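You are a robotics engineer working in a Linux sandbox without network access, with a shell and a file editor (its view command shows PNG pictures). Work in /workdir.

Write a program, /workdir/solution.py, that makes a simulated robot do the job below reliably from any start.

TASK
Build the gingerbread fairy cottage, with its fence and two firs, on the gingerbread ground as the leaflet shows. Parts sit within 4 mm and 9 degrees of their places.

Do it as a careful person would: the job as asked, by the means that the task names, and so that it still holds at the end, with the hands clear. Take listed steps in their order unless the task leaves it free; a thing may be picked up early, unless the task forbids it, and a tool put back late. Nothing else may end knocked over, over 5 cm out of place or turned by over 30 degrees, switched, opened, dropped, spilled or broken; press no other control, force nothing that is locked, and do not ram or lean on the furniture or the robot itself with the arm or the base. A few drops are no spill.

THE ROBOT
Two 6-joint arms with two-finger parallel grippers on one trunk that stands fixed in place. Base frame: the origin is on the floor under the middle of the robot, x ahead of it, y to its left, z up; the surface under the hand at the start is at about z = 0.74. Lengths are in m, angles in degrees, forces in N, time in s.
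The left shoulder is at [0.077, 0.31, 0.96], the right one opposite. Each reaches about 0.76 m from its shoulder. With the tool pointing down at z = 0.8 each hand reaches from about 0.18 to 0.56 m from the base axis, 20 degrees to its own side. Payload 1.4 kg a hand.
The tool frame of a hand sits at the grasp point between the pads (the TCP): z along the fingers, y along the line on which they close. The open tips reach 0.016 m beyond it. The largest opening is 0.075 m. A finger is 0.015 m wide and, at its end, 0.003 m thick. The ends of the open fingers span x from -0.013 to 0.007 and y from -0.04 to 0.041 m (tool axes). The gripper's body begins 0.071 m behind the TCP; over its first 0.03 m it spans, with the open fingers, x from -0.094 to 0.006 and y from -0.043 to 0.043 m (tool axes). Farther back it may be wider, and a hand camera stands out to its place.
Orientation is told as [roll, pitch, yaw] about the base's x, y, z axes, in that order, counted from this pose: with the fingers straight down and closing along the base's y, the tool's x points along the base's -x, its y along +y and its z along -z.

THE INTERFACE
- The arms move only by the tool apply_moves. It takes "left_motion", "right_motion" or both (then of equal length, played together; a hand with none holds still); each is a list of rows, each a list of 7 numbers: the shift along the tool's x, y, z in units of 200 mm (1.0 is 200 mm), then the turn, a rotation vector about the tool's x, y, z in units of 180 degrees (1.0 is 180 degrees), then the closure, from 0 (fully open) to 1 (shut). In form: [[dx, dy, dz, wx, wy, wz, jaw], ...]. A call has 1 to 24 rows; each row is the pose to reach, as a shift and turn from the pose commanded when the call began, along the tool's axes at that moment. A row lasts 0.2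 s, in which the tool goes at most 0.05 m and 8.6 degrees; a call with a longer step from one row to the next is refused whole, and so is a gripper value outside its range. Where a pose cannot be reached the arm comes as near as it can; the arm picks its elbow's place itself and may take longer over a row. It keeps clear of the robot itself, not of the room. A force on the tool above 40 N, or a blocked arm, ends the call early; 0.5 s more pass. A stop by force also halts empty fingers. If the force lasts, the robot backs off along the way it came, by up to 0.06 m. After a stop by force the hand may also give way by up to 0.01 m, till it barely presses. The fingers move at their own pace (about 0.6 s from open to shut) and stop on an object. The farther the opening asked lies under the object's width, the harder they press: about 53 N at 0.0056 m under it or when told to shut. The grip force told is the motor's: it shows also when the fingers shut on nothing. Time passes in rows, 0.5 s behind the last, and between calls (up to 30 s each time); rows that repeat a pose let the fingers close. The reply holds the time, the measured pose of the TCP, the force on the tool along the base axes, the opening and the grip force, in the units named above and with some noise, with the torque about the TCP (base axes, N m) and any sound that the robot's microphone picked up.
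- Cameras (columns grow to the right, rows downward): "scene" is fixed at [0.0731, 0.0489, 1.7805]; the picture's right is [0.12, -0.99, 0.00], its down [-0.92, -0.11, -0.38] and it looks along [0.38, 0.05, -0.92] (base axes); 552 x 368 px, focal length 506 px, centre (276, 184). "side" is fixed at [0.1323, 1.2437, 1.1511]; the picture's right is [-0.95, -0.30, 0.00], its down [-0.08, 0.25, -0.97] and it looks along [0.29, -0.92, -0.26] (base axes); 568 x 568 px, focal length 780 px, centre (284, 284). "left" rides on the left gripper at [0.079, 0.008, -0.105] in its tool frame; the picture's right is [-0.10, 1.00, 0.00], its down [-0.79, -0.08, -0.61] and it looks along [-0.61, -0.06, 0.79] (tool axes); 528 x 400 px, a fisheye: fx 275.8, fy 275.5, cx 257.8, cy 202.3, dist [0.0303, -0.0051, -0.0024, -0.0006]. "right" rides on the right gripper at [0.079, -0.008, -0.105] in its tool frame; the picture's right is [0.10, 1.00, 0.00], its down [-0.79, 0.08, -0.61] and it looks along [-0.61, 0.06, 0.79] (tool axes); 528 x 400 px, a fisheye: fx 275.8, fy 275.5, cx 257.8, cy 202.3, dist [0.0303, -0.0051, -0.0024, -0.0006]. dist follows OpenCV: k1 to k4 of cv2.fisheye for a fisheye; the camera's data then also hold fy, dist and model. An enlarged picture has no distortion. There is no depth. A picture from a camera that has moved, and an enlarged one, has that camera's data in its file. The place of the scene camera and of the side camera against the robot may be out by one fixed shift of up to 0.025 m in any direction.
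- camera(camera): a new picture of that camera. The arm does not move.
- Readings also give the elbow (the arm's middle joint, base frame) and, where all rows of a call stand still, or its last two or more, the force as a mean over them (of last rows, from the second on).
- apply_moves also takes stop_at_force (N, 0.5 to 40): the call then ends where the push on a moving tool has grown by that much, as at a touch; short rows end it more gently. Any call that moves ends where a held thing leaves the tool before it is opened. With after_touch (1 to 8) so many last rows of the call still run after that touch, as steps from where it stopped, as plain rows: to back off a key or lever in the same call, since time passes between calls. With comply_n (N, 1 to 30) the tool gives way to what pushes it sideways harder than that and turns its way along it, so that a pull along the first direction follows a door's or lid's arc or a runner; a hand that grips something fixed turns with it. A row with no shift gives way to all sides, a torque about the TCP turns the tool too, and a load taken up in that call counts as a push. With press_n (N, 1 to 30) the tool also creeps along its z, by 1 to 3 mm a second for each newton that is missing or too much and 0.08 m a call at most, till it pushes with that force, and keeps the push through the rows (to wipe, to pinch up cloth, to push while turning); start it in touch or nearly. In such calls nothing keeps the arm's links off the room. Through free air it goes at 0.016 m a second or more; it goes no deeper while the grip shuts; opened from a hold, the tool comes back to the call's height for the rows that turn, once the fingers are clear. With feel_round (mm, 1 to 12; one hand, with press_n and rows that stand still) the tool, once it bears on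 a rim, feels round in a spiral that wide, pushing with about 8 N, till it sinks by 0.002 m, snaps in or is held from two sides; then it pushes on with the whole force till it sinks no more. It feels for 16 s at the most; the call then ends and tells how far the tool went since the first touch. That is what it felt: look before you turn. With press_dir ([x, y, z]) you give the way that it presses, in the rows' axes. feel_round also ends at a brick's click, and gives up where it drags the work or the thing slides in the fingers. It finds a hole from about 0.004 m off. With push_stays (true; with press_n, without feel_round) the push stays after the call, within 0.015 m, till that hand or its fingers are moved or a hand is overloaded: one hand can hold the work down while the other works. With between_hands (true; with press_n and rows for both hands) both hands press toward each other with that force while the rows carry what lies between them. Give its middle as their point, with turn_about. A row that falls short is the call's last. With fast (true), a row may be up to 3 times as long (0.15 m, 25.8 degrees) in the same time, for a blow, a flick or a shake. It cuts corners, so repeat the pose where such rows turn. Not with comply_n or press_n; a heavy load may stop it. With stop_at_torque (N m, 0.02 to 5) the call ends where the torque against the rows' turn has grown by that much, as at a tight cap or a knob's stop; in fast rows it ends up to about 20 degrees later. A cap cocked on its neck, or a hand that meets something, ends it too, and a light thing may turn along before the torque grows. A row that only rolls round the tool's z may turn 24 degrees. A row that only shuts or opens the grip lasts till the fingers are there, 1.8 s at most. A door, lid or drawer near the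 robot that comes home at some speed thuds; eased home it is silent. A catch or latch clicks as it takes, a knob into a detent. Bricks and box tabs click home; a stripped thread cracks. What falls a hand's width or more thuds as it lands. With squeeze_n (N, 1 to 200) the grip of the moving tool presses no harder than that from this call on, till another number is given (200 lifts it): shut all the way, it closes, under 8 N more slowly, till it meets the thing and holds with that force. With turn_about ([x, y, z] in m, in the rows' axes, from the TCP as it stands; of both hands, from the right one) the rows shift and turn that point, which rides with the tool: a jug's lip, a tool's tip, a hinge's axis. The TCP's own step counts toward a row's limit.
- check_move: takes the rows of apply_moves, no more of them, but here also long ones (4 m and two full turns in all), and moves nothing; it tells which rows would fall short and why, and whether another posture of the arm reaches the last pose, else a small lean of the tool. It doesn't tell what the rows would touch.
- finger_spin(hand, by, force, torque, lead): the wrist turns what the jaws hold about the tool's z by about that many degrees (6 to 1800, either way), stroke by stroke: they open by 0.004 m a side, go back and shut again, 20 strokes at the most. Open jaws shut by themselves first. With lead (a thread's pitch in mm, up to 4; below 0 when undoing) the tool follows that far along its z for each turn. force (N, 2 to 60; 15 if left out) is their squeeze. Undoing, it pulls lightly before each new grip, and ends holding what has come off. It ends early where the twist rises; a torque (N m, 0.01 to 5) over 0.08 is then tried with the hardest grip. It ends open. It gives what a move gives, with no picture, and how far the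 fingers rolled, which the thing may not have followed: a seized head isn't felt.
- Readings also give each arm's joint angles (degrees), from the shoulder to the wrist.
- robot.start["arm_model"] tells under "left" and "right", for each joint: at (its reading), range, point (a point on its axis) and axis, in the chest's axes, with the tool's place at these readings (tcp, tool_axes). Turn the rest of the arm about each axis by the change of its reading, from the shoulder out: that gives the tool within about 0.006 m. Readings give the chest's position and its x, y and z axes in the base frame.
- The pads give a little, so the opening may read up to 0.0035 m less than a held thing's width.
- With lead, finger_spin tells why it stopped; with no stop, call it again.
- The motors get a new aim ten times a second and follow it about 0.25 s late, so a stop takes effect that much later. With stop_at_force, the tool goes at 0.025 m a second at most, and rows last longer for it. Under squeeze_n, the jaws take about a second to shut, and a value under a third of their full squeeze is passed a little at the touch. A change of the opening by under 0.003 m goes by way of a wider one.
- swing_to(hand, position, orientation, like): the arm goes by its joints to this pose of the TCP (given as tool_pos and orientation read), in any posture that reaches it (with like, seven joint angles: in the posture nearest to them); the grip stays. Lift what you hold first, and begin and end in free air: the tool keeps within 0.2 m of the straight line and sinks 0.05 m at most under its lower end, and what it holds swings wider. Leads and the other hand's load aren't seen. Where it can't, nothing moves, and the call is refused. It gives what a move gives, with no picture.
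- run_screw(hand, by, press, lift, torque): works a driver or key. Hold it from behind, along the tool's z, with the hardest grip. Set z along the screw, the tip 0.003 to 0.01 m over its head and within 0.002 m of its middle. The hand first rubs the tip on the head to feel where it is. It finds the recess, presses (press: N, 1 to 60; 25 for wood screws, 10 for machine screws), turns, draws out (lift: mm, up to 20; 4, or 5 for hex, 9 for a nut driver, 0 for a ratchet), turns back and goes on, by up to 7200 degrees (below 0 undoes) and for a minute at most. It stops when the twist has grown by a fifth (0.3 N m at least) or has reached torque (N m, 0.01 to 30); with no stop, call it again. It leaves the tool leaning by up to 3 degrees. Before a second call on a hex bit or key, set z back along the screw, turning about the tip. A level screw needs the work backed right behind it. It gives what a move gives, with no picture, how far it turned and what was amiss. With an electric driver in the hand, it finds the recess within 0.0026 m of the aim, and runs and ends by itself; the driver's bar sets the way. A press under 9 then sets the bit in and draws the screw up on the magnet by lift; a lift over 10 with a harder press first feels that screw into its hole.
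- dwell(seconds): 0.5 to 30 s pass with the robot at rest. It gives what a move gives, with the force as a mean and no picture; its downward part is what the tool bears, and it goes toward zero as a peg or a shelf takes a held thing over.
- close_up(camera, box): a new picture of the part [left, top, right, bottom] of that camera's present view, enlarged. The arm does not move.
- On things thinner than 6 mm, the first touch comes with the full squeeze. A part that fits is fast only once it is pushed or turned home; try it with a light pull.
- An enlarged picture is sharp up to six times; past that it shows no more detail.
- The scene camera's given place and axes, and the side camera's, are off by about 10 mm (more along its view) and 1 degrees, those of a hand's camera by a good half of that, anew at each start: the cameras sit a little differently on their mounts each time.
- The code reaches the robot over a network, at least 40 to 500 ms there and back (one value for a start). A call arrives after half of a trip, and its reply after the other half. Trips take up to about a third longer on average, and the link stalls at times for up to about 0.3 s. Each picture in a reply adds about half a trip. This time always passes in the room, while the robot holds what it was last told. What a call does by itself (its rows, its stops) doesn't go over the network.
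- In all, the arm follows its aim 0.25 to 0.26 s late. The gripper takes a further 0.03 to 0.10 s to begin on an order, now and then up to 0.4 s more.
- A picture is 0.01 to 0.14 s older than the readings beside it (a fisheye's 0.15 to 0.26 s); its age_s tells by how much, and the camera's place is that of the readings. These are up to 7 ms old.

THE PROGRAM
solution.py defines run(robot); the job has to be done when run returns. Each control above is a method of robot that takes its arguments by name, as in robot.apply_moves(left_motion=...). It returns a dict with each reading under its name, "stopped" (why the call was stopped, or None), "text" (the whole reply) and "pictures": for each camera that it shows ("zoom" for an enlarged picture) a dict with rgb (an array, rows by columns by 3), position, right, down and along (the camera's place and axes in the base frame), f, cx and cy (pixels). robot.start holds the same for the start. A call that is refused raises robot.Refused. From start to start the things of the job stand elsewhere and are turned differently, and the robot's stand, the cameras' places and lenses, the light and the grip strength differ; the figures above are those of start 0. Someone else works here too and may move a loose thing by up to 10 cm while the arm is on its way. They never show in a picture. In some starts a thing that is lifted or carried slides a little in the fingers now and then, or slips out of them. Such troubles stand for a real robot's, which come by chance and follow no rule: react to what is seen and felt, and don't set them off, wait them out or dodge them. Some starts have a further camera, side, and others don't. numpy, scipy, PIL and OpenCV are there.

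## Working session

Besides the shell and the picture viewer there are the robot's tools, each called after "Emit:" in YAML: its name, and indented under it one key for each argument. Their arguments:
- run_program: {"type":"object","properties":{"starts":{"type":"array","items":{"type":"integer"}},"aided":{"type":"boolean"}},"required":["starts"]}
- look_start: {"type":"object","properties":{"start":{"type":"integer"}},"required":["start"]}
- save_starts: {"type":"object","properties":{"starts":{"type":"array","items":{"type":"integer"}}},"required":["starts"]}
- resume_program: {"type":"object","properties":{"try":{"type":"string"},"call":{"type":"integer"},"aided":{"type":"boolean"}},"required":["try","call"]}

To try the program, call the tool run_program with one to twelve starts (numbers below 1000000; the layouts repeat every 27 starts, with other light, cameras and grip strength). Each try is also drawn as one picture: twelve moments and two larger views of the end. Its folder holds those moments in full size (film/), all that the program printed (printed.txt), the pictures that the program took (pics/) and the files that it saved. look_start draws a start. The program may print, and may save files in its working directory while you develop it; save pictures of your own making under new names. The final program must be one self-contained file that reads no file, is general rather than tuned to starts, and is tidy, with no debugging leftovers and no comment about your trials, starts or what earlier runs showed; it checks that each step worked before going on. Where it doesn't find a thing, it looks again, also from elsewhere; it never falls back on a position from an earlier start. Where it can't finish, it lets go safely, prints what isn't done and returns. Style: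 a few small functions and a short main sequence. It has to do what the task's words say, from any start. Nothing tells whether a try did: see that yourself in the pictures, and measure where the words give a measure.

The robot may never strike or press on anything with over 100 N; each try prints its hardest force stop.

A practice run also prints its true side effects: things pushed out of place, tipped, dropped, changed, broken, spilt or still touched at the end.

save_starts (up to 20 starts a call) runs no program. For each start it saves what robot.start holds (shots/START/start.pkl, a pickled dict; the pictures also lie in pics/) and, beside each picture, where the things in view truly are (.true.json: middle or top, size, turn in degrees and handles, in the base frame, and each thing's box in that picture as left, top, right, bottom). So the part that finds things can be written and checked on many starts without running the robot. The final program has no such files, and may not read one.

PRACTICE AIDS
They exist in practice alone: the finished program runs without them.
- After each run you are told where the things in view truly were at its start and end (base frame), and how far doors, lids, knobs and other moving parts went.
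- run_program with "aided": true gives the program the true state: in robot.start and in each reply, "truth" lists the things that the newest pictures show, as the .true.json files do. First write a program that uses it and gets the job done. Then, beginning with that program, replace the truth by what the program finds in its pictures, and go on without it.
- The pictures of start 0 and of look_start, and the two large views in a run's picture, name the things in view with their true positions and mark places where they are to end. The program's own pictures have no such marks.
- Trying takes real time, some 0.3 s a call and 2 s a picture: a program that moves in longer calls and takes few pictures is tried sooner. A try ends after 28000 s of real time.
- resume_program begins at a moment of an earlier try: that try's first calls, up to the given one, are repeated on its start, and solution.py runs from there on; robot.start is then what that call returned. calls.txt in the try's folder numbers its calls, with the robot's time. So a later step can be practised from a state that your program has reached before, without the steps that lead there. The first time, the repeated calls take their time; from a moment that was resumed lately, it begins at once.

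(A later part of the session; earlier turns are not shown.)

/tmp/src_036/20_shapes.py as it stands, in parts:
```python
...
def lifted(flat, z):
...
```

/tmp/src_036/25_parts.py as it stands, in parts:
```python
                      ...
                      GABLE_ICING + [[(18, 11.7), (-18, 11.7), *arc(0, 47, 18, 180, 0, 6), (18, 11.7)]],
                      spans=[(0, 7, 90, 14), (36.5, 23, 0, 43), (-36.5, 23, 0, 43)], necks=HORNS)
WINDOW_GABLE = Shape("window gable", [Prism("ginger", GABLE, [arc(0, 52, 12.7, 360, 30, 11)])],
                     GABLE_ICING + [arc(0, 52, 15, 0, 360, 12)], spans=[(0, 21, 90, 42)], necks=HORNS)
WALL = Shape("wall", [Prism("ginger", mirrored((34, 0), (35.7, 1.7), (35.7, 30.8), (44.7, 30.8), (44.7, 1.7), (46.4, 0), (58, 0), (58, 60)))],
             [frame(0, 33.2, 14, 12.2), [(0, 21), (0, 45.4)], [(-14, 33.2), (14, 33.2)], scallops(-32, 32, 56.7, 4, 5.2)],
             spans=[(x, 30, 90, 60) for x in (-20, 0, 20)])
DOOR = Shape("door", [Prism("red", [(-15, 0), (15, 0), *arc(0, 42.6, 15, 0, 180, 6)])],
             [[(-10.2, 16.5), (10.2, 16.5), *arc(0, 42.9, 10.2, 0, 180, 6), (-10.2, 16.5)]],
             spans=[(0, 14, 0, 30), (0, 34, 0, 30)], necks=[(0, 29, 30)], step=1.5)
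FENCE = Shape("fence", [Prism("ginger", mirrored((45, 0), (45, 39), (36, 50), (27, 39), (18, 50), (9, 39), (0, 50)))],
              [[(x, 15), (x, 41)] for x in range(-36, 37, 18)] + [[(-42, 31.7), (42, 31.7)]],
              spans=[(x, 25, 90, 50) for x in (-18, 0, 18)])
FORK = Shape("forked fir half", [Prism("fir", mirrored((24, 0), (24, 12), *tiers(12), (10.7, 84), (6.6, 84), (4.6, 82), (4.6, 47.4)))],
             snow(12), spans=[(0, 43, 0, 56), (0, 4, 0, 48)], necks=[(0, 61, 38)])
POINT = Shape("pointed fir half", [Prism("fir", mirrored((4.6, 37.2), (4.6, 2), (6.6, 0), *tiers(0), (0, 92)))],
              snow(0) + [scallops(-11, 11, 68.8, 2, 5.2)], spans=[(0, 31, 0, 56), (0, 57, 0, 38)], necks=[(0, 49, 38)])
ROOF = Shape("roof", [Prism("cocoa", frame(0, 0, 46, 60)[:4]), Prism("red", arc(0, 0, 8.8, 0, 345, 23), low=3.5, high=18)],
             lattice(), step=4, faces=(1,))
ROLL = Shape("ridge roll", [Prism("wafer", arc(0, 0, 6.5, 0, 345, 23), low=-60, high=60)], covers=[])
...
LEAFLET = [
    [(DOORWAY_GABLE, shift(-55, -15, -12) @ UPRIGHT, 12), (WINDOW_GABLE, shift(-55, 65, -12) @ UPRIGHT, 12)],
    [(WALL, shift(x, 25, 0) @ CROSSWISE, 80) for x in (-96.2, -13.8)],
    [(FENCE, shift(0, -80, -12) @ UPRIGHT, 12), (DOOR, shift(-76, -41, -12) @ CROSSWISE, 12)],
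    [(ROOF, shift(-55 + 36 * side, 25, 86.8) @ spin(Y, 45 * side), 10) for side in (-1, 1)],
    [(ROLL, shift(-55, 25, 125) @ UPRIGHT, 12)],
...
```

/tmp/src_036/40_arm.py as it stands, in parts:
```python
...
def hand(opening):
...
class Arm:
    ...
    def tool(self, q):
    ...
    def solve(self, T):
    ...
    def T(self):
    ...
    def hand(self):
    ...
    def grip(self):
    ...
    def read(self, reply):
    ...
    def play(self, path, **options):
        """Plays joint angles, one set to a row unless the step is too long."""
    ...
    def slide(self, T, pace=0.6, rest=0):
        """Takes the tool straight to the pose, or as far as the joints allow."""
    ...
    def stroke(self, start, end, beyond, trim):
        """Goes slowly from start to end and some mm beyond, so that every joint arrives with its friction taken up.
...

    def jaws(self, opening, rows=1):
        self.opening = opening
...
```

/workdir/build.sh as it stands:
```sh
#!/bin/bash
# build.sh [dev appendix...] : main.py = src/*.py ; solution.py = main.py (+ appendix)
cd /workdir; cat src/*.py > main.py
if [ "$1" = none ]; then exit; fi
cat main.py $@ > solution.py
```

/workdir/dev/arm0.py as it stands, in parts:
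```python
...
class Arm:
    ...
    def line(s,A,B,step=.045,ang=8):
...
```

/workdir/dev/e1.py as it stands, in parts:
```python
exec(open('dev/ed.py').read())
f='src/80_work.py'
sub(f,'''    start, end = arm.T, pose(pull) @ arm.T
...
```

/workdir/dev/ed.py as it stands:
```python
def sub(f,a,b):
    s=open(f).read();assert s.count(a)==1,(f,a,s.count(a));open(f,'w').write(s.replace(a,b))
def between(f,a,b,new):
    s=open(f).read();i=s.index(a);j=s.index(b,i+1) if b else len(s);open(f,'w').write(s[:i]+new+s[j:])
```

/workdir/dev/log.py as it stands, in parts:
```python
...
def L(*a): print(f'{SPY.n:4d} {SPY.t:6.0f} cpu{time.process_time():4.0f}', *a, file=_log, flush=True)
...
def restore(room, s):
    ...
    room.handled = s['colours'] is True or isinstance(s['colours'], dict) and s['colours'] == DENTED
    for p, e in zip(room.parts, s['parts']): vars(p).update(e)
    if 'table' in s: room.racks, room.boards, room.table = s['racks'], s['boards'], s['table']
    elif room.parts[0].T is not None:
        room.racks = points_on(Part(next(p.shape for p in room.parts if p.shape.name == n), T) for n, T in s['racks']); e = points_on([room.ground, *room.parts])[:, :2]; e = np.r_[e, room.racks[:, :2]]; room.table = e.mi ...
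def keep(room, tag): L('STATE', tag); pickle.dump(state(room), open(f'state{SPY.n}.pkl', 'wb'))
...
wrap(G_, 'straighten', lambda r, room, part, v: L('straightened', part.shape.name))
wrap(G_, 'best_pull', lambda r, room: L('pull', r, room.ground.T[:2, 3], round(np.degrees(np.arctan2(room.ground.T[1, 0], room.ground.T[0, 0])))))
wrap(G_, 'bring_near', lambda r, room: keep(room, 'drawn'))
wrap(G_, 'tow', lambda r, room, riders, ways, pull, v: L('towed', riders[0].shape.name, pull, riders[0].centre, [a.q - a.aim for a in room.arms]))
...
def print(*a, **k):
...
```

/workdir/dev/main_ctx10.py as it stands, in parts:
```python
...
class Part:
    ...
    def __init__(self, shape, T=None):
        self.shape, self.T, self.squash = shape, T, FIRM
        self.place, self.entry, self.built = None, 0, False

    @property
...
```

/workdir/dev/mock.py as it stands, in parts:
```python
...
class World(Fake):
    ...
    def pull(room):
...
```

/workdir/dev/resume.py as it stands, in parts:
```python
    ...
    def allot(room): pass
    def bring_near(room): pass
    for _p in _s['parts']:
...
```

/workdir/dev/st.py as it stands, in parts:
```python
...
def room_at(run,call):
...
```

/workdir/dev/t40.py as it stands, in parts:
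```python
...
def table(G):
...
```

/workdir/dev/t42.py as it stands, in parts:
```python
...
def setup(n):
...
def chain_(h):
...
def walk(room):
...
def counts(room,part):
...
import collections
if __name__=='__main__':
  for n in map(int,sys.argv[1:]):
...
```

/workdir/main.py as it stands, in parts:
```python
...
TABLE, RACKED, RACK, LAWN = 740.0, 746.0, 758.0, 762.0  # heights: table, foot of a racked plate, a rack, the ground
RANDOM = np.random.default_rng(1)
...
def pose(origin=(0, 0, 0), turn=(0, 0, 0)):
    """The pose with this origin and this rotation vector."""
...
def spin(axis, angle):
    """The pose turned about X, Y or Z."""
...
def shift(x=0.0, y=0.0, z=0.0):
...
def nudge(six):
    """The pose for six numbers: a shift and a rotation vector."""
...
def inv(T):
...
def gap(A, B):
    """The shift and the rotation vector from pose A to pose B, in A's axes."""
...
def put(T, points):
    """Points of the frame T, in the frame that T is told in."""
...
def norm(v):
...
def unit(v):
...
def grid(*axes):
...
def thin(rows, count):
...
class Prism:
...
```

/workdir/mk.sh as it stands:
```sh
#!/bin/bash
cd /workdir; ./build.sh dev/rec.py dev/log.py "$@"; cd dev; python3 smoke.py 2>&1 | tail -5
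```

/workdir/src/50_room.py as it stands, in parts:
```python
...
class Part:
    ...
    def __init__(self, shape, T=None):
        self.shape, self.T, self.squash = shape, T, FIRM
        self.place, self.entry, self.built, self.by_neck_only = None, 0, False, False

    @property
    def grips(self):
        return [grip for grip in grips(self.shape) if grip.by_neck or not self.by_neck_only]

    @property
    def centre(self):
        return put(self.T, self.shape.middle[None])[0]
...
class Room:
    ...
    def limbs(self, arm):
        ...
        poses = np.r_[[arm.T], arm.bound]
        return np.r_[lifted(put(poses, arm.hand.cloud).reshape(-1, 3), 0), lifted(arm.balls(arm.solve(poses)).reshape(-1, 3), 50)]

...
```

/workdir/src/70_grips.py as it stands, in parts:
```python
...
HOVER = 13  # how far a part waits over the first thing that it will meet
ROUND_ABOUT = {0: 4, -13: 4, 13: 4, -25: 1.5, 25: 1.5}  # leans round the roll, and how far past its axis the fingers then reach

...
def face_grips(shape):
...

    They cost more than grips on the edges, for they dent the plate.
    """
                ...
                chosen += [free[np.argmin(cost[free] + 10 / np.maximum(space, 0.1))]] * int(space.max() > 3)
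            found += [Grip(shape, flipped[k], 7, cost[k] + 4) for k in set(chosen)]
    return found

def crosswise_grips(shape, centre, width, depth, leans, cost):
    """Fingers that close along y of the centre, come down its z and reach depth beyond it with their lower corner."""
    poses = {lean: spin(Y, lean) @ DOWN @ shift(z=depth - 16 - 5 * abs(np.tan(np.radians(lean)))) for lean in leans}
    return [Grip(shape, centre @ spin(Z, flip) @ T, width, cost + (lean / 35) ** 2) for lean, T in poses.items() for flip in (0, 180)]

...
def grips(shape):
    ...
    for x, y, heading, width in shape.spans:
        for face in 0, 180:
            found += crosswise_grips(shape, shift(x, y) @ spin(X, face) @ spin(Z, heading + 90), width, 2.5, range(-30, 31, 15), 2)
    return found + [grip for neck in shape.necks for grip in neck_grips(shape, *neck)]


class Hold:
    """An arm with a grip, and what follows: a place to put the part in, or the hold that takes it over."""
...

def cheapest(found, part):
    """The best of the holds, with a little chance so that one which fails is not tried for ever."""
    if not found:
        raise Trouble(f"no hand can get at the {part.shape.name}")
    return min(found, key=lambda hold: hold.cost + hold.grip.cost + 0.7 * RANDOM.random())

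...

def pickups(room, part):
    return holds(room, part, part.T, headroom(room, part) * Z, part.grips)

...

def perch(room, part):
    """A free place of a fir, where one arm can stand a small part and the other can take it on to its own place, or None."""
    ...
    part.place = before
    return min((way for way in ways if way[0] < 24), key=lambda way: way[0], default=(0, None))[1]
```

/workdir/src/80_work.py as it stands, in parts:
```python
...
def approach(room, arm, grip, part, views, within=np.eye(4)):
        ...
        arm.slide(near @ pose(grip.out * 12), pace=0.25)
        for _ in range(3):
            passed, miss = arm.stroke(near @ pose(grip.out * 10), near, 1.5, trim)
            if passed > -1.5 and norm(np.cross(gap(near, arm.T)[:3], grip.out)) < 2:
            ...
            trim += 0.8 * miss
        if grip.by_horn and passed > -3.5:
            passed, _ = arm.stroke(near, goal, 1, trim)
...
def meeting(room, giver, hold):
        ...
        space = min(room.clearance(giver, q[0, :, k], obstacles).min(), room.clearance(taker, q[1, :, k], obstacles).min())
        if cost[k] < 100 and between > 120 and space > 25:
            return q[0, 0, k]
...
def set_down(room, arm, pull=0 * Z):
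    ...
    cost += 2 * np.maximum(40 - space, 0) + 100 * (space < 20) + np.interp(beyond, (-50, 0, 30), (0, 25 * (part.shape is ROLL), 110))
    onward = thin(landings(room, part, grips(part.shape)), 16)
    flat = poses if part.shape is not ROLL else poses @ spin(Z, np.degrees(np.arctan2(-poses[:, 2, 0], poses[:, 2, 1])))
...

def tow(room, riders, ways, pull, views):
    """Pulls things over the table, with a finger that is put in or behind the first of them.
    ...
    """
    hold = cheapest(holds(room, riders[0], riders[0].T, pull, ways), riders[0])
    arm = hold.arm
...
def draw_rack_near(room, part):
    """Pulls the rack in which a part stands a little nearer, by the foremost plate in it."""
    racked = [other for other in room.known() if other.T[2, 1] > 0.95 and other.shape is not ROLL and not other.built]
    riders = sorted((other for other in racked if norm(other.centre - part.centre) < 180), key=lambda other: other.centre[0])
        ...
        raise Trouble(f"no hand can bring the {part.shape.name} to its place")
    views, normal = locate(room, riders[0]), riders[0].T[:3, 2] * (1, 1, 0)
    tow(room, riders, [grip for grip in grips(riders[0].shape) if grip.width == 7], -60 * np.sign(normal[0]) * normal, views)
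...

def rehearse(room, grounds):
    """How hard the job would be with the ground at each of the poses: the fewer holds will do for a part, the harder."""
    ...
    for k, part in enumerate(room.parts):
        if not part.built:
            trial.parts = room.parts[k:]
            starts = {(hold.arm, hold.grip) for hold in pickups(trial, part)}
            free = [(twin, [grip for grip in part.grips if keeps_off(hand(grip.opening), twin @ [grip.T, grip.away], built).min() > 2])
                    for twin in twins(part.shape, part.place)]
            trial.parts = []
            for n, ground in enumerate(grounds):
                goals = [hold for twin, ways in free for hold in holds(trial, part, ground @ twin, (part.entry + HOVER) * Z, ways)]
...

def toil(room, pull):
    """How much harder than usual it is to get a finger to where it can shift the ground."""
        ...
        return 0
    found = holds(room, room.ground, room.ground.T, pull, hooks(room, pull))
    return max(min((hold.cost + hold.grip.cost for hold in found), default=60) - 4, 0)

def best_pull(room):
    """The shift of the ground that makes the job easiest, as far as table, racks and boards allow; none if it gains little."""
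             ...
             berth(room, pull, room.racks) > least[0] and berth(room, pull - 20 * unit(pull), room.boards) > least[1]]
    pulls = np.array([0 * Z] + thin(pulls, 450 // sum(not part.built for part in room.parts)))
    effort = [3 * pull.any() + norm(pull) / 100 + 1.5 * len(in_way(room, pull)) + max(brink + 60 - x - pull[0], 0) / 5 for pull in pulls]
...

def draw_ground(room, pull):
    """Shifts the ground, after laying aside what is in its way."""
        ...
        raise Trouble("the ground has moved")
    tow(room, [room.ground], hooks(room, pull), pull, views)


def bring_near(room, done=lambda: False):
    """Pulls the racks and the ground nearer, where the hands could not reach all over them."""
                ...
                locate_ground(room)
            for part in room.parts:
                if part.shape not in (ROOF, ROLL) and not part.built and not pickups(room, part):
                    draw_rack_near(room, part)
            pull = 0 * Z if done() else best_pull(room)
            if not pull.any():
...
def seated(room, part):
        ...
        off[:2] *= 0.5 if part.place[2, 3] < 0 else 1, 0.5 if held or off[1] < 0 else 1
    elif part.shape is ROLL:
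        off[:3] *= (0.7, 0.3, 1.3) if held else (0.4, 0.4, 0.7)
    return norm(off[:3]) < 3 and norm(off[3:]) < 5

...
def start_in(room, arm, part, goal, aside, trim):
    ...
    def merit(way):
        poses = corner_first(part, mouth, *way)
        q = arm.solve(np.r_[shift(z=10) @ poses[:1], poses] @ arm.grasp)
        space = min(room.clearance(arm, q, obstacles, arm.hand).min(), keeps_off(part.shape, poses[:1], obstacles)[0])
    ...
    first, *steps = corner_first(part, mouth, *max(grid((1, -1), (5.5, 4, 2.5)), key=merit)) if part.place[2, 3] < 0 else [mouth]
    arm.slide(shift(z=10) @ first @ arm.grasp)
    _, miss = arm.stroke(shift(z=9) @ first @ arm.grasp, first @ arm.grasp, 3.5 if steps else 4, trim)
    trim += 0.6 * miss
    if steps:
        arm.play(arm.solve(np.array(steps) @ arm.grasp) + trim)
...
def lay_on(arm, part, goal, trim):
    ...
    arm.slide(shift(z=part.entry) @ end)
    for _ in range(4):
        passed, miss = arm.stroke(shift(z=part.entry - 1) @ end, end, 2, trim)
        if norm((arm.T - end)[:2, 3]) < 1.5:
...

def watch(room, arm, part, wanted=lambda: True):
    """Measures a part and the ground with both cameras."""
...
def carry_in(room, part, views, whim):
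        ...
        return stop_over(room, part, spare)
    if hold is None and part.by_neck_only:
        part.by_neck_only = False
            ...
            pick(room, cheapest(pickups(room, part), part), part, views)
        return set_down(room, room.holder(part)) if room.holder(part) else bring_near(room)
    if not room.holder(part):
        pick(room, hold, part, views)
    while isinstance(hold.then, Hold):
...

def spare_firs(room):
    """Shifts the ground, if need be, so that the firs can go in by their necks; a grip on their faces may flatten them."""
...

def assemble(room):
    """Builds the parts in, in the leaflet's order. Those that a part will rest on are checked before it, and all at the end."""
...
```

```bash
cd /workdir
cat > /tmp/e.py <<'E'
exec(open('dev/ed.py').read())
f='src/40_arm.py'
sub(f,'''    def jaws(self, opening, rows=1):''','''    def close_in(self, start, end, beyond, trim, leeway, point=np.eye(4)):
        """Repeats a stroke and mends the trim, until a point that rides with the tool arrives within the leeway of its line."""
        for _ in range(4):
            passed, miss = self.stroke(start, end, beyond, trim)
            if passed > -1.5 and norm(gap(self.tool(self.q + miss) @ point, self.T @ point)[:3] / leeway) < 1:
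                break
            trim += 0.75 * miss
        return passed

    def jaws(self, opening, rows=1):''')
f='src/80_work.py'
between(f,'''        for _ in range(3):
            passed, miss = arm.stroke(near''','''        if grip.by_horn and passed''','''        passed = arm.close_in(near @ pose(grip.out * 10), near, 1.5, trim, 2)
''')
between(f,'''    arm.slide(shift(z=10) @ first @ arm.grasp)''','''    if steps:''','''    above, over, within = (shift(z=height) @ first @ arm.grasp for height in (13, 5, -2.5))
    arm.slide(above)
    arm.close_in(above, over, 1, trim, (1.6, 9, 0.7) if steps else 1.4, inv(arm.grasp))
    arm.play(np.linspace(arm.aim, arm.aim + arm.solve(within) - arm.solve(over), 7)[1:])
''')
sub(f,'''np.r_[shift(z=10) @ poses[:1], poses]''','''np.r_[shift(z=13) @ poses[:1], poses]''')
between(f,'''    for _ in range(4):
        passed, miss = arm.stroke(shift(z=part.entry - 1)''','''def watch''','''    return arm.close_in(shift(z=part.entry - 1) @ end, end, 2, trim, 1.5) > -2.5


''')
sub(f,'between > 120 and','between > 150 and')
between(f,'def rehearse','def toil','''def hardship(count):
    """The fewer holds will do, the likelier it is that none is left when things stand a little otherwise."""
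    return 8 * np.exp(-count / 2) + HARSH * (count == 0)


def rehearse(room, part, grounds):
    """How hard it would be to put a part in when its turn comes, with the ground at each of the poses."""
    trial, turn = copy.copy(room), room.parts.index(part)
    trial.leaflet, trial.parts = room.leaflet[:0], room.parts[turn:]
    starts = {(hold.arm, hold.grip) for hold in pickups(trial, part)}
    built = lifted(np.concatenate([room.leaflet[:0]] + [put(other.place, other.shape.cloud) for other in room.parts[:turn]]), 0)
    gentle, trial.parts = [grip for grip in grips(part.shape) if grip.cost < HARSH], []

    def possible(place):
        free = [(twin, [grip for grip in gentle if keeps_off(hand(grip.opening), twin @ [grip.T, grip.away], built).min() > 2])
                for twin in twins(part.shape, place)]
        return [{(hold.arm, hold.grip) for twin, ways in free for hold in holds(trial, part, ground @ twin, (part.entry + HOVER) * Z, ways)}
                for ground in grounds]

    costs = []
    for goals, *stops in zip(*map(possible, [part.place] + spare_places(part, room.parts[:turn]))):
        detours = [6 + hardship(len(starts & stop)) + hardship(len(stop & goals)) for stop in stops] + [7] * (part.shape in (ROOF, ROLL))
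        costs.append(hardship(len(goals) / 2) + min([hardship(len(starts & goals))] + detours))
    return np.array(costs)


''')
sub(f,'''found = holds(room, room.ground, room.ground.T, pull, hooks(room, pull))''','''found = holds(room, room.ground, room.ground.T, pull + LEAD * unit(pull), hooks(room, pull))''')
sub(f,'''holds(room, riders[0], riders[0].T, pull, ways), riders[0])''','''holds(room, riders[0], riders[0].T, pull + LEAD * unit(pull), ways), riders[0])''')
sub(f,'''def tow(room''','''LEAD = 30  # how far a towing hand's aim runs ahead of it


def tow(room''')
sub(f,'def best_pull(room):','def best_pull(room, reluctance):')
between(f,'''    pulls = np.array([0 * Z] + thin''','def draw_ground','''    todo = [part for part in room.parts if not part.built]
    pulls, costs = np.array([0 * Z] + thin(pulls, 500 // len(todo))), 0
    for part in todo[::-1]:  # the ground can be shifted again before each of them
        costs = rehearse(room, part, pose(pulls) @ room.ground.T) + np.minimum(costs, np.min(costs) + 14)
    costs += [reluctance * pull.any() + norm(pull) / 100 + 2 * len(in_way(room, pull)) + max(brink + 60 - x - pull[0], 0) / 5 for pull in pulls]
    return pulls[min([0, *np.argsort(costs)[:12]], key=lambda k: costs[k] + toil(room, pulls[k]))]


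''')
sub(f,'hooks(room, pull), pull, views)','hooks(room, pull), pull + 8 * unit(pull), views)')
sub(f,'def bring_near(room, done=lambda: False):','def bring_near(room):')
sub(f,'pull = 0 * Z if done() else best_pull(room)','pull = best_pull(room, 4 + 5 * attempt ** 0.5)')
sub(f,'''            for part in room.parts:
                if part.shape not in (ROOF, ROLL) and not part.built and not pickups(room, part):
                    draw_rack_near(room, part)
''','''            for part in room.parts:
                if part.racked and part.centre[0] > 500 and all(hold.grip.cost > HARSH for hold in pickups(room, part)):
                    draw_rack_near(room, part)
''')
between(f,'''    racked = [other for other''','''    views, normal =''','''    riders = [other for other in room.parts if other.racked and norm(other.centre - part.centre) < 180]
    riders.sort(key=lambda other: other.centre[0])
''')
between(f,'''    if hold is None and part.by_neck_only:''','''        return set_down(room, room.holder(part)) if''','''    if hold is None or hold.cost > HARSH and not part.racked and not room.holder(part) and whim < 3:
        if not part.racked and not room.holder(part) and landings(room, part, grips(part.shape)):
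            pick(room, cheapest(pickups(room, part), part), part, views)
''')
between(f,'def spare_firs','def assemble','')
sub(f,'''        if not part.built:
            secure(room, [other''','''        if not part.built:
            if rehearse(room, part, [room.ground.T]) > HARSH + 8:
                bring_near(room)
            secure(room, [other''')
sub(f,'''        if part.shape is ROLL:
            spare_firs(room)
''','')
f='src/50_room.py'
sub(f,'''        self.place, self.entry, self.built, self.by_neck_only = None, 0, False, False

    @property
    def grips(self):
        return [grip for grip in grips(self.shape) if grip.by_neck or not self.by_neck_only]
''','''        self.place, self.entry, self.built = None, 0, False
''')
sub(f,'''    @property
    def on_table(self):''','''    @property
    def racked(self):
        return self.T[2, 1] > 0.95 and self.shape is not ROLL and not self.built

    @property
    def on_table(self):''')
sub(f,'.reshape(-1, 3), 50)]','.reshape(-1, 3), 72)]')
f='src/70_grips.py'
s=open(f).read().replace('part.grips','grips(part.shape)');open(f,'w').write(s)
sub(f,'''ROUND_ABOUT = {''','''HARSH = 22  # the cost of a way to handle a part that may well harm it
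ROUND_ABOUT = {''')
sub(f,'''    They cost more than grips on the edges, for they dent the plate.''','''    They cost more than grips on the edges, for they dent the plate, and a dented gable or fir stands askew.''')
sub(f,'''Grip(shape, flipped[k], 7, cost[k] + 4) for k''','''Grip(shape, flipped[k], 7, cost[k] + (4 if shape in (WALL, FENCE, DOOR) else HARSH)) for k''')
sub(f,'width, 2.5, range(-30, 31, 15), 2)','width, 2.5, range(-52, 53, 13), 2)')
between(f,'def perch','''    return min((way for way in ways''','''def spare_places(part, built):
    """The places of firs that are still free, if the part can stand in them."""
    host, taken = {DOOR: FORK, FORK: FORK, POINT: POINT}.get(part.shape), [other.place for other in (part, *built)]
    return [place for step in LEAFLET for shape, place, _ in step if shape is host and not any(place is other for other in taken)]


def perch(room, part):
    """A spare place where one arm can stand a part and the other can take it on to its own place, or None."""
    ways, standing, before = [], copy.copy(part), part.place
    for place in spare_places(part, [other for other in room.parts if other.built]):
        standing.T, part.place = room.ground.T @ place, place
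        legs = plan(room, part), plan(room, standing)
        ways += [(legs[0].cost + legs[1].cost, place)] if all(legs) else []
    part.place = before
''')
f='src/25_parts.py'
sub(f,'spans=[(0, 7, 90, 14), (36.5, 23, 0, 43), (-36.5, 23, 0, 43)]','spans=[(0, 7, 90, 14), (26.2, 50, 0, 23), (-26.2, 50, 0, 23)]')
sub(f,'spans=[(0, 21, 90, 42)], necks','spans=[(0, 21, 90, 42), (24.6, 52, 0, 26), (-24.6, 52, 0, 26)], necks')
E
python3 /tmp/e.py; grep -n "span" src/*.py | cut -c1-220; grep -n "def tiers" -A4 src/20_shapes.py; grep -n "class Shape" -A8 src/20_shapes.py
```

```text
src/20_shapes.py:71:    spans are where fingers that come from a face can hold it: x, y, the direction they close in, and the width.
src/20_shapes.py:76:    def __init__(self, name, prisms, icing=(), spans=(), necks=(), covers=None, step=2.5, faces=(-1, 1)):
src/20_shapes.py:77:        self.name, self.prisms, self.spans, self.necks, body = name, prisms, spans, necks, prisms[0]
src/25_parts.py:8:                      spans=[(0, 7, 90, 14), (26.2, 50, 0, 23), (-26.2, 50, 0, 23)], necks=HORNS)
src/25_parts.py:10:                     GABLE_ICING + [arc(0, 52, 15, 0, 360, 12)], spans=[(0, 21, 90, 42), (24.6, 52, 0, 26), (-24.6, 52, 0, 26)], necks=HORNS)
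src/25_parts.py:13:             spans=[(x, 30, 90, 60) for x in (-20, 0, 20)])
src/25_parts.py:16:             spans=[(0, 14, 0, 30), (0, 34, 0, 30)], necks=[(0, 29, 30)], step=1.5)
src/25_parts.py:19:              spans=[(x, 25, 90, 50) for x in (-18, 0, 18)])
src/25_parts.py:21:             snow(12), spans=[(0, 43, 0, 56), (0, 4, 0, 48)], necks=[(0, 61, 38)])
src/25_parts.py:23:              snow(0) + [scallops(-11, 11, 68.8, 2, 5.2)], spans=[(0, 31, 0, 56), (0, 57, 0, 38)], necks=[(0, 49, 38)])
src/30_vision.py:99:    span = 8 if icing else 5
src/30_vision.py:100:    count = round(4 * reach) + span
src/30_vision.py:104:    before, here, after = np.s_[:, :-2 * span], np.s_[:, span:-span], np.s_[:, 2 * span:]
src/30_vision.py:113:    offsets = offsets[span:-span]
src/70_grips.py:96:    for x, y, heading, width in shape.spans:
132:def tiers(y):
133-    return [(x, y + up) for x, up in ((36, 0), (36, 3), (19.1, 30.6), (28.2, 30.6), (12.2, 56.8), (19.3, 56.8))]
134-
135-
136-def snow(y):
68:class Shape:
69-    """Prisms, with lines of icing on the faces of the first.
70-
71-    spans are where fingers that come from a face can hold it: x, y, the direction they close in, and the width.
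72-    necks are where fingers that come from the top can hold it by two edges: x, y and the width.
73-    covers are flat polygons that stand for it in a picture.
74-    """
75-
76-    def __init__(self, name, prisms, icing=(), spans=(), necks=(), covers=None, step=2.5, faces=(-1, 1)):
```

```bash
cd /workdir && cat > /tmp/e.py <<'E'
exec(open('dev/ed.py').read())
f='src/80_work.py'
between(f,'''    if hold is None or hold.cost > HARSH and not''','''    if not room.holder(part):
        pick(room, hold''','''    if hold is None or hold.cost > HARSH and whim < 3:
        if not room.holder(part) and not part.racked and landings(room, part, gentle(part.shape)) and pickups(room, part, gentle):
            pick(room, cheapest(pickups(room, part, gentle), part), part, views)
        if room.holder(part):
            return set_down(room, room.holder(part))
    if hold is None:
        return bring_near(room)
''')
sub(f,'all(hold.grip.cost > HARSH for hold in pickups(room, part))','not pickups(room, part, gentle)')
sub(f,'''    gentle, trial.parts = [grip for grip in grips(part.shape) if grip.cost < HARSH], []
''','''    trial.parts = []
''')
sub(f,'[grip for grip in gentle if keeps','[grip for grip in gentle(part.shape) if keeps')
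sub(f,'for hold in pickups(trial, part)}','for hold in pickups(trial, part, gentle)}')
sub(f,'thin(landings(room, part, grips(part.shape)), 16)','thin(landings(room, part, gentle(part.shape)), 16)')
f='src/70_grips.py'
sub(f,'''def pickups(room, part):
    return holds(room, part, part.T, headroom(room, part) * Z, grips(part.shape))''','''def pickups(room, part, kind=grips):
    return holds(room, part, part.T, headroom(room, part) * Z, kind(part.shape))''')
sub(f,'''class Hold:''','''def gentle(shape):
    return [grip for grip in grips(shape) if grip.cost < HARSH]


class Hold:''')
sub(f,'def crosswise_grips(shape, centre, width, depth, leans, cost):','def crosswise_grips(shape, centre, width, depth, leans, cost, gap=12):')
sub(f,'cost + (lean / 35) ** 2) for lean, T in poses.items() for flip in (0, 180)]','cost + (lean / 35) ** 2, gap) for lean, T in poses.items() for flip in (0, 180)]')
between(f,'''        for face in 0, 180:''','''    return found + [grip for neck''','''        for centre in shift(x, y) @ spin(X, np.array([0, 180])) @ spin(Z, heading + 90):
            cramped = shape.distance(put(centre, np.outer((1, -1), Y) * (width / 2 + 12))).min() < 0
            found += crosswise_grips(shape, centre, width, 2.5, range(-52, 53, 13), 2 + cramped, 7 if cramped else 12)
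''')
sub('dev/log.py',"lambda r, room: L('pull'","lambda r, room, *a: L('pull'")
sub('dev/log.py',"lambda r, room: keep(room, 'drawn')","lambda r, room, **k: keep(room, 'drawn')")
sub('dev/log.py',"    for p, e in zip(room.parts, s['parts']): vars(p).update(e)\n","    for p, e in zip(room.parts, s['parts']):\n        vars(p).update(e)\n        if p.place is not None: p.place = next(pl for st in LEAFLET for _, pl, _ in st if np.allclose(pl, p.place))\n")
between('dev/t42.py',"if __name__","","""def shove(room,rel):
    t0=time.time();pull=best_pull(room,rel);T=room.ground.T;blocking=in_way(room,pull);tl=toil(room,pull)
    room.found(room.ground,pose(pull)@T)
    for p in blocking: p.T=p.T.copy();p.T[:2,3]=(340,-230) if p.shape is ROLL else (330,400)
    return f' <{time.time()-t0:.0f}s to{room.ground.T[:2,3]} toil{tl:.0f} {[p.shape.name[:4] for p in blocking] or ""}>'
if __name__=='__main__':
  for n in map(int,sys.argv[1:]):
    room=setup(n);T=room.ground.T
    out=f'{n} G{T[:2,3]} yaw {np.degrees(np.arctan2(T[1,0],T[0,0])):.0f}'
    for part in room.parts:
        while part.racked and part.centre[0]>500 and not pickups(room,part,gentle):
            out+=' RACK'+part.shape.name[:2]
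            for o in [o for o in room.parts if o.racked and norm(o.centre-part.centre)<180]: o.T=shift(-60)@o.T
    out+=shove(room,4)
    for part in walk(room):
        if rehearse(room,part,[room.ground.T])>HARSH+8: out+=shove(room,4)
        h=plan(room,part,0);out+=f' {part.shape.name[:2]}:{chain_(h)}'+(f'({h.cost:.0f})' if h else 'NONE')
        if not h or h.cost>16: out+=' perch' if perch(room,part) is not None else ' !!'
    print(out.replace('. ',' ').replace('.]',']'),flush=True)
""")
E
python3 /tmp/e.py; ./build.sh none; cd dev; (python3 t42.py 0 2 4 6 8 10 12 14 16 18 20 > /tmp/a.txt 2>&1 & python3 t42.py 1 3 5 7 9 11 13 15 17 19 > /tmp/b.txt 2>&1; wait); cat /tmp/a.txt /tmp/b.txt | sort -n
```

```text
0 G[470  77] yaw -9 <14s to[335  57] toil0 > do:L31(1) wi:L31(2) wa:L7(7) wa:L7(6) fe:R7(5) do:R7(8) ro:L18(3) ro:L18(2) ri:L13(3) fo:R38(1) fo:R38(1) po:NONE perch po:R38(2)
1 G[528 126] yaw -88 <16s to[435  86] toil0 ['roof']> do:L31(1) wi:L31(2) wa:L7(7) wa:L7(6) fe:R7(5) do:L7(8) ro:L18(2) ro:L18(1) ri:R13(5) fo:R38(1) fo:R38(1) po:R38(2) po:R38(1)
2 G[537 172] yaw -176 <17s to[537 172] toil0 > do:L31(1) wi:L31(2) <15s to[359 112] toil2 > wa:L7(7) wa:L7(7) fe:R7(8) do:NONE perch ro:L18(4) ro:L18(1) ri:R13(4) fo:R38(1) fo:R38(1) <6s to[459 152] toil6 > po:R38(4) po:R38(1)
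3 G[470 125] yaw 11 <15s to[360  45] toil0 > do:L31(1) wi:L31(1) wa:L7(7) wa:L7(6) fe:R7(5) do:R7(8) ro:L18(2) ro:L18(3) ri:R13(8) fo:R38(2) fo:R38(1) po:NONE perch po:R38(4)
4 G[522  49] yaw -90 RACKwi <13s to[423  29] toil0 ['ridg']> do:L31(1) wi:L31(2) wa:L7(7) wa:L7(7) fe:R7(5) do:R7(8) ro:L18(3) ro:L18(1) ri:L13(4) fo:R38(1) fo:R38(1) po:R38(1) po:R38(1)
5 G[526 104] yaw -87 <15s to[435  84] toil0 > do:L31(1) wi:L31(1) wa:L7(7) wa:L7(6) fe:R7(5) do:R7(8) ro:L18(2) ro:L18(1) ri:L13(2) fo:R38(1) fo:R38(1) po:R38(2) po:R38(1)
6 G[402  57] yaw -165 <19s to[335  77] toil0 > do:L31(1) wi:L31(1) wa:L7(7) wa:L7(7) fe:R7(5) do:L7(8) ro:L18(5) ro:L18(1) ri:R13(3) fo:R38(2) fo:R38(1) <6s to[460  -3] toil4 > po:R38(1) po:R38(1)
7 G[495  99] yaw -95 <12s to[410  99] toil0 > do:L31(1) wi:L31(2) wa:L7(7) wa:L7(6) fe:R7(5) do:L7(8) ro:L18(3) ro:L18(1) ri:R13(6) fo:R38(1) fo:R38(1) po:R38(1) po:R38(1)
8 G[476  65] yaw -93 <12s to[435  85] toil0 > do:L31(1) wi:L31(1) wa:L7(7) wa:L7(6) fe:R7(5) do:R7(8) ro:R18(2) ro:L18(1) ri:L13(2) fo:R38(1) fo:R38(1) po:R38(1) po:R38(1)
9 G[359 -22] yaw 11 <15s to[335 -42] toil0 > do:L31(1) wi:L31(1) wa:L7(7) wa:L7(6) fe:R7(5) do:R7(7) ro:L18(4) ro:L18(2) ri:R13(2) fo:R38(1) fo:R38(1) po:R38(2) po:R38(1)
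10 G[518  13] yaw -88 <15s to[435  33] toil0 > do:L31(1) wi:L31(1) wa:L7(7) wa:L7(7) fe:R7(5) do:R7(8) ro:L18(4) ro:L18(1) ri:NONE !! fo:R38(1) fo:R38(1) po:R38(1) po:R38(1)
11 G[402   6] yaw -91 <17s to[360  26] toil0 > do:L31(1) wi:L31(1) wa:L7(7) wa:L7(6) fe:R7(5) do:R7(7) ro:NONE !! ro:L18(1) ri:R13(8) fo:R38(1) fo:R38(1) po:R38(1) po:R38(1)
12 G[498 110] yaw -90 <8s to[460 110] toil0 > do:L31(1) wi:L31(2) wa:L7(7) wa:L7(6) fe:R7(5) do:L7(8) ro:L18(3) ro:L18(1) ri:L13(3) fo:R38(1) fo:R38(1) po:R38(3) po:R38(1)
13 G[514  94] yaw -90 <13s to[410  94] toil0 ['ridg']> do:L31(1) wi:L31(2) wa:L7(7) wa:L7(6) fe:R7(5) do:R7(9) ro:L18(2) ro:L18(1) ri:L13(3) fo:R38(1) fo:R38(1) po:R38(1) po:R38(1)
14 G[469  29] yaw -91 <10s to[469  29] toil0 > do:L31(1) wi:L31(2) wa:L7(8) wa:L7(7) fe:R7(5) do:R7(8) ro:R18(3) ro:L18(1) ri:L13(3) fo:R38(1) fo:R38(1) po:R38(2) po:R38(1)
15 G[442  42] yaw -175 <23s to[360  82] toil0 > do:L31(1) wi:L31(1) wa:L7(7) wa:L7(7) fe:R7(6) do:NONE perch ro:NONE !! ro:L18(1) ri:R13(3) fo:R38(1) fo:R38(1) <7s to[460 -38] toil1 > po:R38(1) po:R38(1)
16 G[483  51] yaw -95 <12s to[410  51] toil0 > do:L31(1) wi:L31(2) wa:L7(7) wa:L7(6) fe:R7(5) do:R7(8) ro:L18(3) ro:L18(1) ri:R13(4) fo:R38(1) fo:R38(1) po:R38(1) po:R38(1)
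17 G[528 168] yaw -96 <10s to[360  88] toil0 > do:L31(1) wi:L31(1) wa:L7(7) wa:L7(6) fe:R7(5) do:R7(7) ro:L18(2) ro:L18(1) ri:R13(4) fo:R38(1) fo:R38(1) po:R38(2) po:R38(1)
18 G[521  85] yaw -91 <8s to[521  85] toil0 > do:L31(1) wi:L31(2) wa:L7(8) wa:L7(7) fe:R7(5) <6s to[521  85] toil0 > do:NONE !! ro:R18(2) ro:L18(1) ri:L13(4) fo:R38(2) fo:R38(1) po:R38L7R38(40) perch po:R38(1)
19 G[525  88] yaw -178 <19s to[415  88] toil0 > do:L31(1) wi:L31(2) wa:L7(8) wa:L7(7) fe:R7(6) do:NONE perch <14s to[465  68] toil0 > ro:NONE !! ro:L18(1) ri:R13(5) fo:R38(1) fo:R38(1) po:R38(1) po:R38(1)
20 G[414  21] yaw 8 <14s to[335 -19] toil0 > do:L31(1) wi:L31(1) wa:L7(7) wa:L7(6) fe:R7(5) do:R7(8) ro:L18(3) ro:L18(2) ri:R13(4) fo:R38(1) fo:R38(1) po:R38(2) po:R38(1)
```

```bash
cd /workdir/dev && cat > t97.py <<'E'
from t42 import *
room=setup(18);print([(p.shape.name,p.centre,p.on_table) for p in room.parts if p.shape in(ROOF,ROLL)],room.table)
print(berth(room,0*Z,room.racks),berth(room,0*Z,room.boards))
for x in (335,385,435,460): print(x,[(round(berth(room,np.array([x-521,y,0]),room.racks)),round(berth(room,np.array([x-521,y,0]),room.boards))) for y in (-40,-20,0,20,40)])
from st import room_at
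r=room_at('037_start18',sorted(int(f.split('state')[-1][:-4]) for f in __import__('glob').glob('/workdir/runs/037_start18/state*.pkl'))[1])
for x in (335,385,435,460): print(x,[(round(berth(r,np.array([x-521,y,0]),r.racks)),round(berth(r,np.array([x-521,y,0]),r.boards))) for y in (-40,-20,0,20,40)])
G=pose(np.array([(0,0,0),(-61,0,0),(-86,0,0),(-111,0,0),(-136,0,0)]))@room.ground.T
for p in room.parts: print(p.shape.name,rehearse(room,p,G))
print([toil(room,g[:3,3]-G[0][:3,3]) for g in G])
for n,g in (11,(360,26)),(15,(360,82)),(19,(465,68)):
    room=setup(n);room.ground.T[:2,3]=g
    for part in walk(room):
        if part.shape is ROOF: print(n,counts(room,part),(room.ground.T@part.place)[:3,3])
E
python3 t97.py
```

```text
[('roof', array([334.,  55., 750.]), np.True_), ('roof', array([336., 423., 758.]), np.False_), ('ridge roll', array([ 325., -146.,  754.]), np.False_)] (array([ 265., -376.]), array([622., 482.]))
65.07826830301207 31.26481097781692
335 [(69, -40), (67, -46), (65, -56), (48, -74), (28, -94)]
385 [(69, -36), (67, -44), (65, -56), (47, -75), (27, -95)]
435 [(69, -28), (67, -38), (65, -55), (47, -55), (27, -55)]
460 [(69, -20), (67, -29), (65, -30), (46, -30), (26, -30)]
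335 [(72, -32), (70, -42), (68, -52), (53, -71), (33, -90)]
385 [(72, -28), (70, -39), (68, -52), (52, -71), (32, -90)]
435 [(72, -20), (70, -34), (68, -44), (50, -45), (30, -45)]
460 [(72, -13), (70, -18), (68, -19), (50, -20), (30, -20)]
doorway gable [0. 0. 0. 0. 0.]
window gable [0.5 0.4 0.4 0.4 0.4]
wall [2.2 0.2 0.1 0.1 0.1]
wall [0.7 0.1 0.1 0.1 0.1]
fence [0. 0. 0. 0. 0.]
door [31.1  5.1  3.1  0.4  0.1]
roof [0. 0. 0. 0. 0.]
roof [0. 0. 0. 0. 0.]
ridge roll [0.7 0.  0.  0.  0. ]
forked fir half [1.2 0.7 0.4 0.3 0.2]
forked fir half [0.4 0.2 0.2 0.2 1.1]
pointed fir half [10.3  0.7  0.5  0.4  0.2]
pointed fir half [0.3 0.3 0.3 0.3 0.2]
[0, 0, 0, 0, 0]
11 at [216. 270. 758.] S[L18x16 R18x1] G[L18x24 R18x224] [385.3  44.6 848.8]
11 at [219. 420. 758.] S[L18x19] G[L18x220] [386.6 116.5 848.8]
15 at [321. 490. 758.] S[L18x104] G[L18x4] [452.8  65.  848.8]
15 at [344. 327. 758.] S[L18x111] G[L18x210 R18x186] [381.1  58.8 848.8]
19 at [383. 296. 758.] S[L18x117] G[] [556.8  46.2 848.8]
19 at [391. 445. 758.] S[L18x112] G[L18x228 R18x200] [484.9  43.7 848.8]
```

```bash
cd /workdir && cat > /tmp/e.py <<'E'
exec(open('dev/ed.py').read())
f='src/80_work.py'
sub(f,"+ [7] * (part.shape in (ROOF, ROLL))","+ [10] * (part.shape in (ROOF, ROLL))")
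sub(f,"costs.append(hardship(len(goals) / 2) +","costs.append(40 * (not goals) + hardship(len(goals) / 2) +")
between(f,'def best_pull','def draw_ground','''def allowed_pulls(room):
    """The shifts of the ground that table, racks and boards allow, each with what speaks against it."""
    x, y = room.ground.T[:2, 3]
    brink = room.boards[:, 0].min(initial=room.table[0][0] + 35) + 35  # any nearer, and the ground might tip off the table
    to_racks, to_boards = (min(wanted, berth(room, 0 * Z, points) - 2) for wanted, points in ((22, room.racks), (6, room.boards)))
    for pull in grid(np.arange(max(335, brink), max(470, x + 10), 20) - x, np.arange(-160, 161, 20), (0,)):
        rubs, shoves = (berth(room, pull - short * unit(pull), room.boards) < to_boards for short in (12, 30))
        if norm(pull) > 20 and -50 < y + pull[1] < 160 and berth(room, pull, room.racks) > to_racks and not shoves:
            yield pull, norm(pull) / 100 + 3 * len(in_way(room, pull)) + 3 * rubs + max(brink + 60 - x - pull[0], 0) / 6


def best_pull(room, reluctance):
    """The shift of the ground that makes the rest of the job easiest; none if it gains little."""
    todo, costs = [part for part in room.parts if not part.built], 0
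    pulls, drawbacks = map(np.array, zip((0 * Z, -reluctance), *thin(list(allowed_pulls(room)), 700 // (len(todo) + 2))))
    for part in todo[::-1]:  # the ground can be shifted again before each of them
        costs = rehearse(room, part, pose(pulls) @ room.ground.T) + np.minimum(costs, np.min(costs) + 18)
    costs += drawbacks
    return pulls[min([0, *np.argsort(costs)[:12]], key=lambda k: costs[k] + toil(room, pulls[k]))]


''')
E
python3 /tmp/e.py; ./build.sh none; cd dev; (python3 t42.py 0 2 4 6 8 10 12 14 16 18 20 > /tmp/a.txt 2>&1 & python3 t42.py 1 3 5 7 9 11 13 15 17 19 > /tmp/b.txt 2>&1; wait); cat /tmp/a.txt /tmp/b.txt | sort -n | sed -E 's/ [a-z][a-z]:[LR][0-9]+\([0-9]\)/./g'
```

```text
0 G[470  77] yaw -9 <19s to[335  57] toil0 >........... po:NONE perch.
1 G[528 126] yaw -88 <24s to[435  86] toil0 ['roof']>.............
2 G[537 172] yaw -176 <26s to[359 112] toil0 >..... do:NONE perch..... <6s to[439  32] toil2 >..
3 G[470 125] yaw 11 <20s to[335  65] toil0 >........... po:NONE perch.
4 G[522  49] yaw -90 RACKwi <21s to[428  49] toil0 ['ridg']>.............
5 G[526 104] yaw -87 <22s to[435  84] toil0 >.............
6 G[402  57] yaw -165 <24s to[335  77] toil0 >........... <6s to[455  -3] toil4 >..
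7 G[495  99] yaw -95 <15s to[415  99] toil0 >.............
8 G[476  65] yaw -93 <15s to[435  85] toil0 >.............
9 G[359 -22] yaw 11 <17s to[335 -42] toil0 >.............
10 G[518  13] yaw -88 <18s to[435  33] toil0 >........ ri:NONE !!....
11 G[402   6] yaw -91 <16s to[375  46] toil0 >...... ro:NONE !!......
12 G[498 110] yaw -90 <11s to[475  90] toil0 >.............
13 G[514  94] yaw -90 <18s to[415  94] toil0 ['ridg']>.............
14 G[469  29] yaw -91 <13s to[469  29] toil0 >.............
15 G[442  42] yaw -175 <24s to[335  62] toil0 >..... do:NONE perch..... <7s to[455 -38] toil3 >..
16 G[483  51] yaw -95 <14s to[415  51] toil0 >.............
17 G[528 168] yaw -96 <13s to[415 108] toil0 >..... do:R7L30R7(25) perch.......
18 G[521  85] yaw -91 <13s to[495  45] toil0 ['roof']>...... ro:NONE !!......
19 G[525  88] yaw -178 <17s to[405  88] toil0 >..... do:NONE perch <14s to[365 128] toil5 >..... <6s to[465 -12] toil1 >..
20 G[414  21] yaw 8 <16s to[335 -19] toil0 >.............
```

```bash
cd /workdir/dev && cat > t98.py <<'E'
"fallen parts: can they be taken up?"
from t42 import *
rng=np.random.default_rng(int(sys.argv[1]));S=collections.defaultdict(list)
G={0:(335,57),1:(435,86),2:(359,112),4:(428,49),5:(435,84),7:(415,99),14:(469,29),19:(365,128),10:(435,33),17:(415,108)}
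for n in map(int,sys.argv[1:]):
    room=setup(n);room.ground.T[:2,3]=G[n]
    for part in walk(room):
        T0=part.T;done=0
        if part.shape in(ROOF,ROLL): continue
        for _ in range(60):
            t=rng.uniform(.1,1);goal=min(twins(part.shape,room.ground.T@part.place),key=lambda g:norm(gap(T0,g)[3:]));T=T0@nudge(gap(T0,goal)*t)
            T=T@spin(Y,rng.normal()*25)@spin(X,rng.choice((90,-90)));T=T@shift(0,10)
            yaw=np.degrees(np.arctan2(T[1,0],T[0,0]));T=shift(*T[:2,3],0)@spin(Z,yaw)@spin(X,180*(T[2,2]<0))
            c=put(inv(room.ground.T)@T,part.shape.middle[None])[0];T[2,3]=(LAWN if abs(c[0])<170 and abs(c[1])<120 else TABLE)+3.5
            if keeps_off(part.shape,T[None],room.things(but=[part]))[0]<2: continue
            part.T=T;t0=time.time();h=plan(room,part);done+=1
            S[part.shape.name].append(f'{chain_(h)}' if h and h.cost<HARSH else ('regrip' if pickups(room,part,gentle) else 'harsh' if h else f'NONE{part.centre[:2]}').replace('. ',' '))
            if done==(4 if 'gable' in part.shape.name else 2):break
        part.T=T0
for k,v in S.items(): print(k,dict(collections.Counter(__import__('re').sub(r'(?<![A-Z])[LR](?=\d)','-',x) for x in v)))
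E
time (python3 t98.py 0 1 2 4 5 > /tmp/a.txt 2>&1 & python3 t98.py 7 14 19 10 17 > /tmp/b.txt 2>&1; wait); cat /tmp/a.txt /tmp/b.txt
```

```text
doorway gable {'-23': 5, '-14-31': 15}
window gable {'-42-31': 18, '-26-42-31': 2}
wall {'-60-7': 8, 'regrip': 12}
fence {'-50-7': 10}
door {'NONE[231  -2.]': 1, 'NONE[227  14.]': 1, '-30-7': 6, 'NONE[409  91.]': 1, 'NONE[397 166.]': 1}
forked fir half {'regrip': 19, '-56': 1}
pointed fir half {'NONE[508  45.]': 1, 'regrip': 19}
doorway gable {'-14-31': 13, '-23': 7}
window gable {'-42-31': 18, '-26-42-31': 1}
wall {'regrip': 15, 'NONE[496 186.]': 1, '-60-7': 4}
fence {'-50-7': 9, 'NONE[ 470 -184.]': 1}
door {'-30-7': 8, 'NONE[488 -89.]': 1, 'NONE[414  95.]': 1}
forked fir half {'regrip': 18, 'NONE[310 104.]': 1, '-56': 1}
pointed fir half {'regrip': 19, 'NONE[419  -3.]': 1}
real	4m7.938s
user	7m58.755s
sys	0m0.225s
```

```bash
cd /workdir && cat > /tmp/e.py <<'E'
exec(open('dev/ed.py').read())
f='src/70_grips.py'
sub(f,"HARSH = 22","HARSH = 32")
sub(f,"range(-52, 53, 13)","(-40, -32, -16, 0, 16, 32, 40)")
sub(f,'''def cheapest(found, part):
    """The best of the holds, with a little chance so that one which fails is not tried for ever."""''','''def cheapest(found, part):
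    """The best of the holds, with more chance each time, so that one which fails is not tried for ever."""''')
sub(f,'''    return min(found, key=lambda hold: hold.cost + hold.grip.cost + 0.7 * RANDOM.random())''','''    part.whim = min(part.whim + 0.7, 4)
    return min(found, key=lambda hold: hold.cost + hold.grip.cost + part.whim * RANDOM.random())''')
sub('src/50_room.py',"self.place, self.entry, self.built = None, 0, False","self.place, self.entry, self.built, self.whim = None, 0, False, 0")
f='src/25_parts.py'
sub(f,"spans=[(0, 43, 0, 56), (0, 4, 0, 48)]","spans=[(0, 43, 0, 56), (0, 69, 0, 38), (0, 4, 0, 48)]")
sub('dev/t98.py',"if part.shape in(ROOF,ROLL): continue","if part.shape not in(WALL,FORK,POINT): continue")
E
python3 /tmp/e.py; ./mk.sh; cd dev; time (python3 t98.py 0 1 2 > /tmp/a.txt 2>&1 & python3 t98.py 7 14 19 > /tmp/b.txt 2>&1; wait); cat /tmp/a.txt /tmp/b.txt
```

```text
end t=47 calls=17 cpu=1 built=0 
wall {'-60-7': 6, 'regrip': 6}
forked fir half {'-38': 1, 'regrip': 11}
pointed fir half {'regrip': 11, '-38': 1}
wall {'regrip': 10, '-60-7': 2}
forked fir half {'regrip': 11, '-38': 1}
pointed fir half {'regrip': 7, 'NONE[529  -5.]': 1, '-38': 3, 'NONE[319   1.]': 1}
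real	1m16.689s
user	2m28.272s
sys	0m0.099s
```

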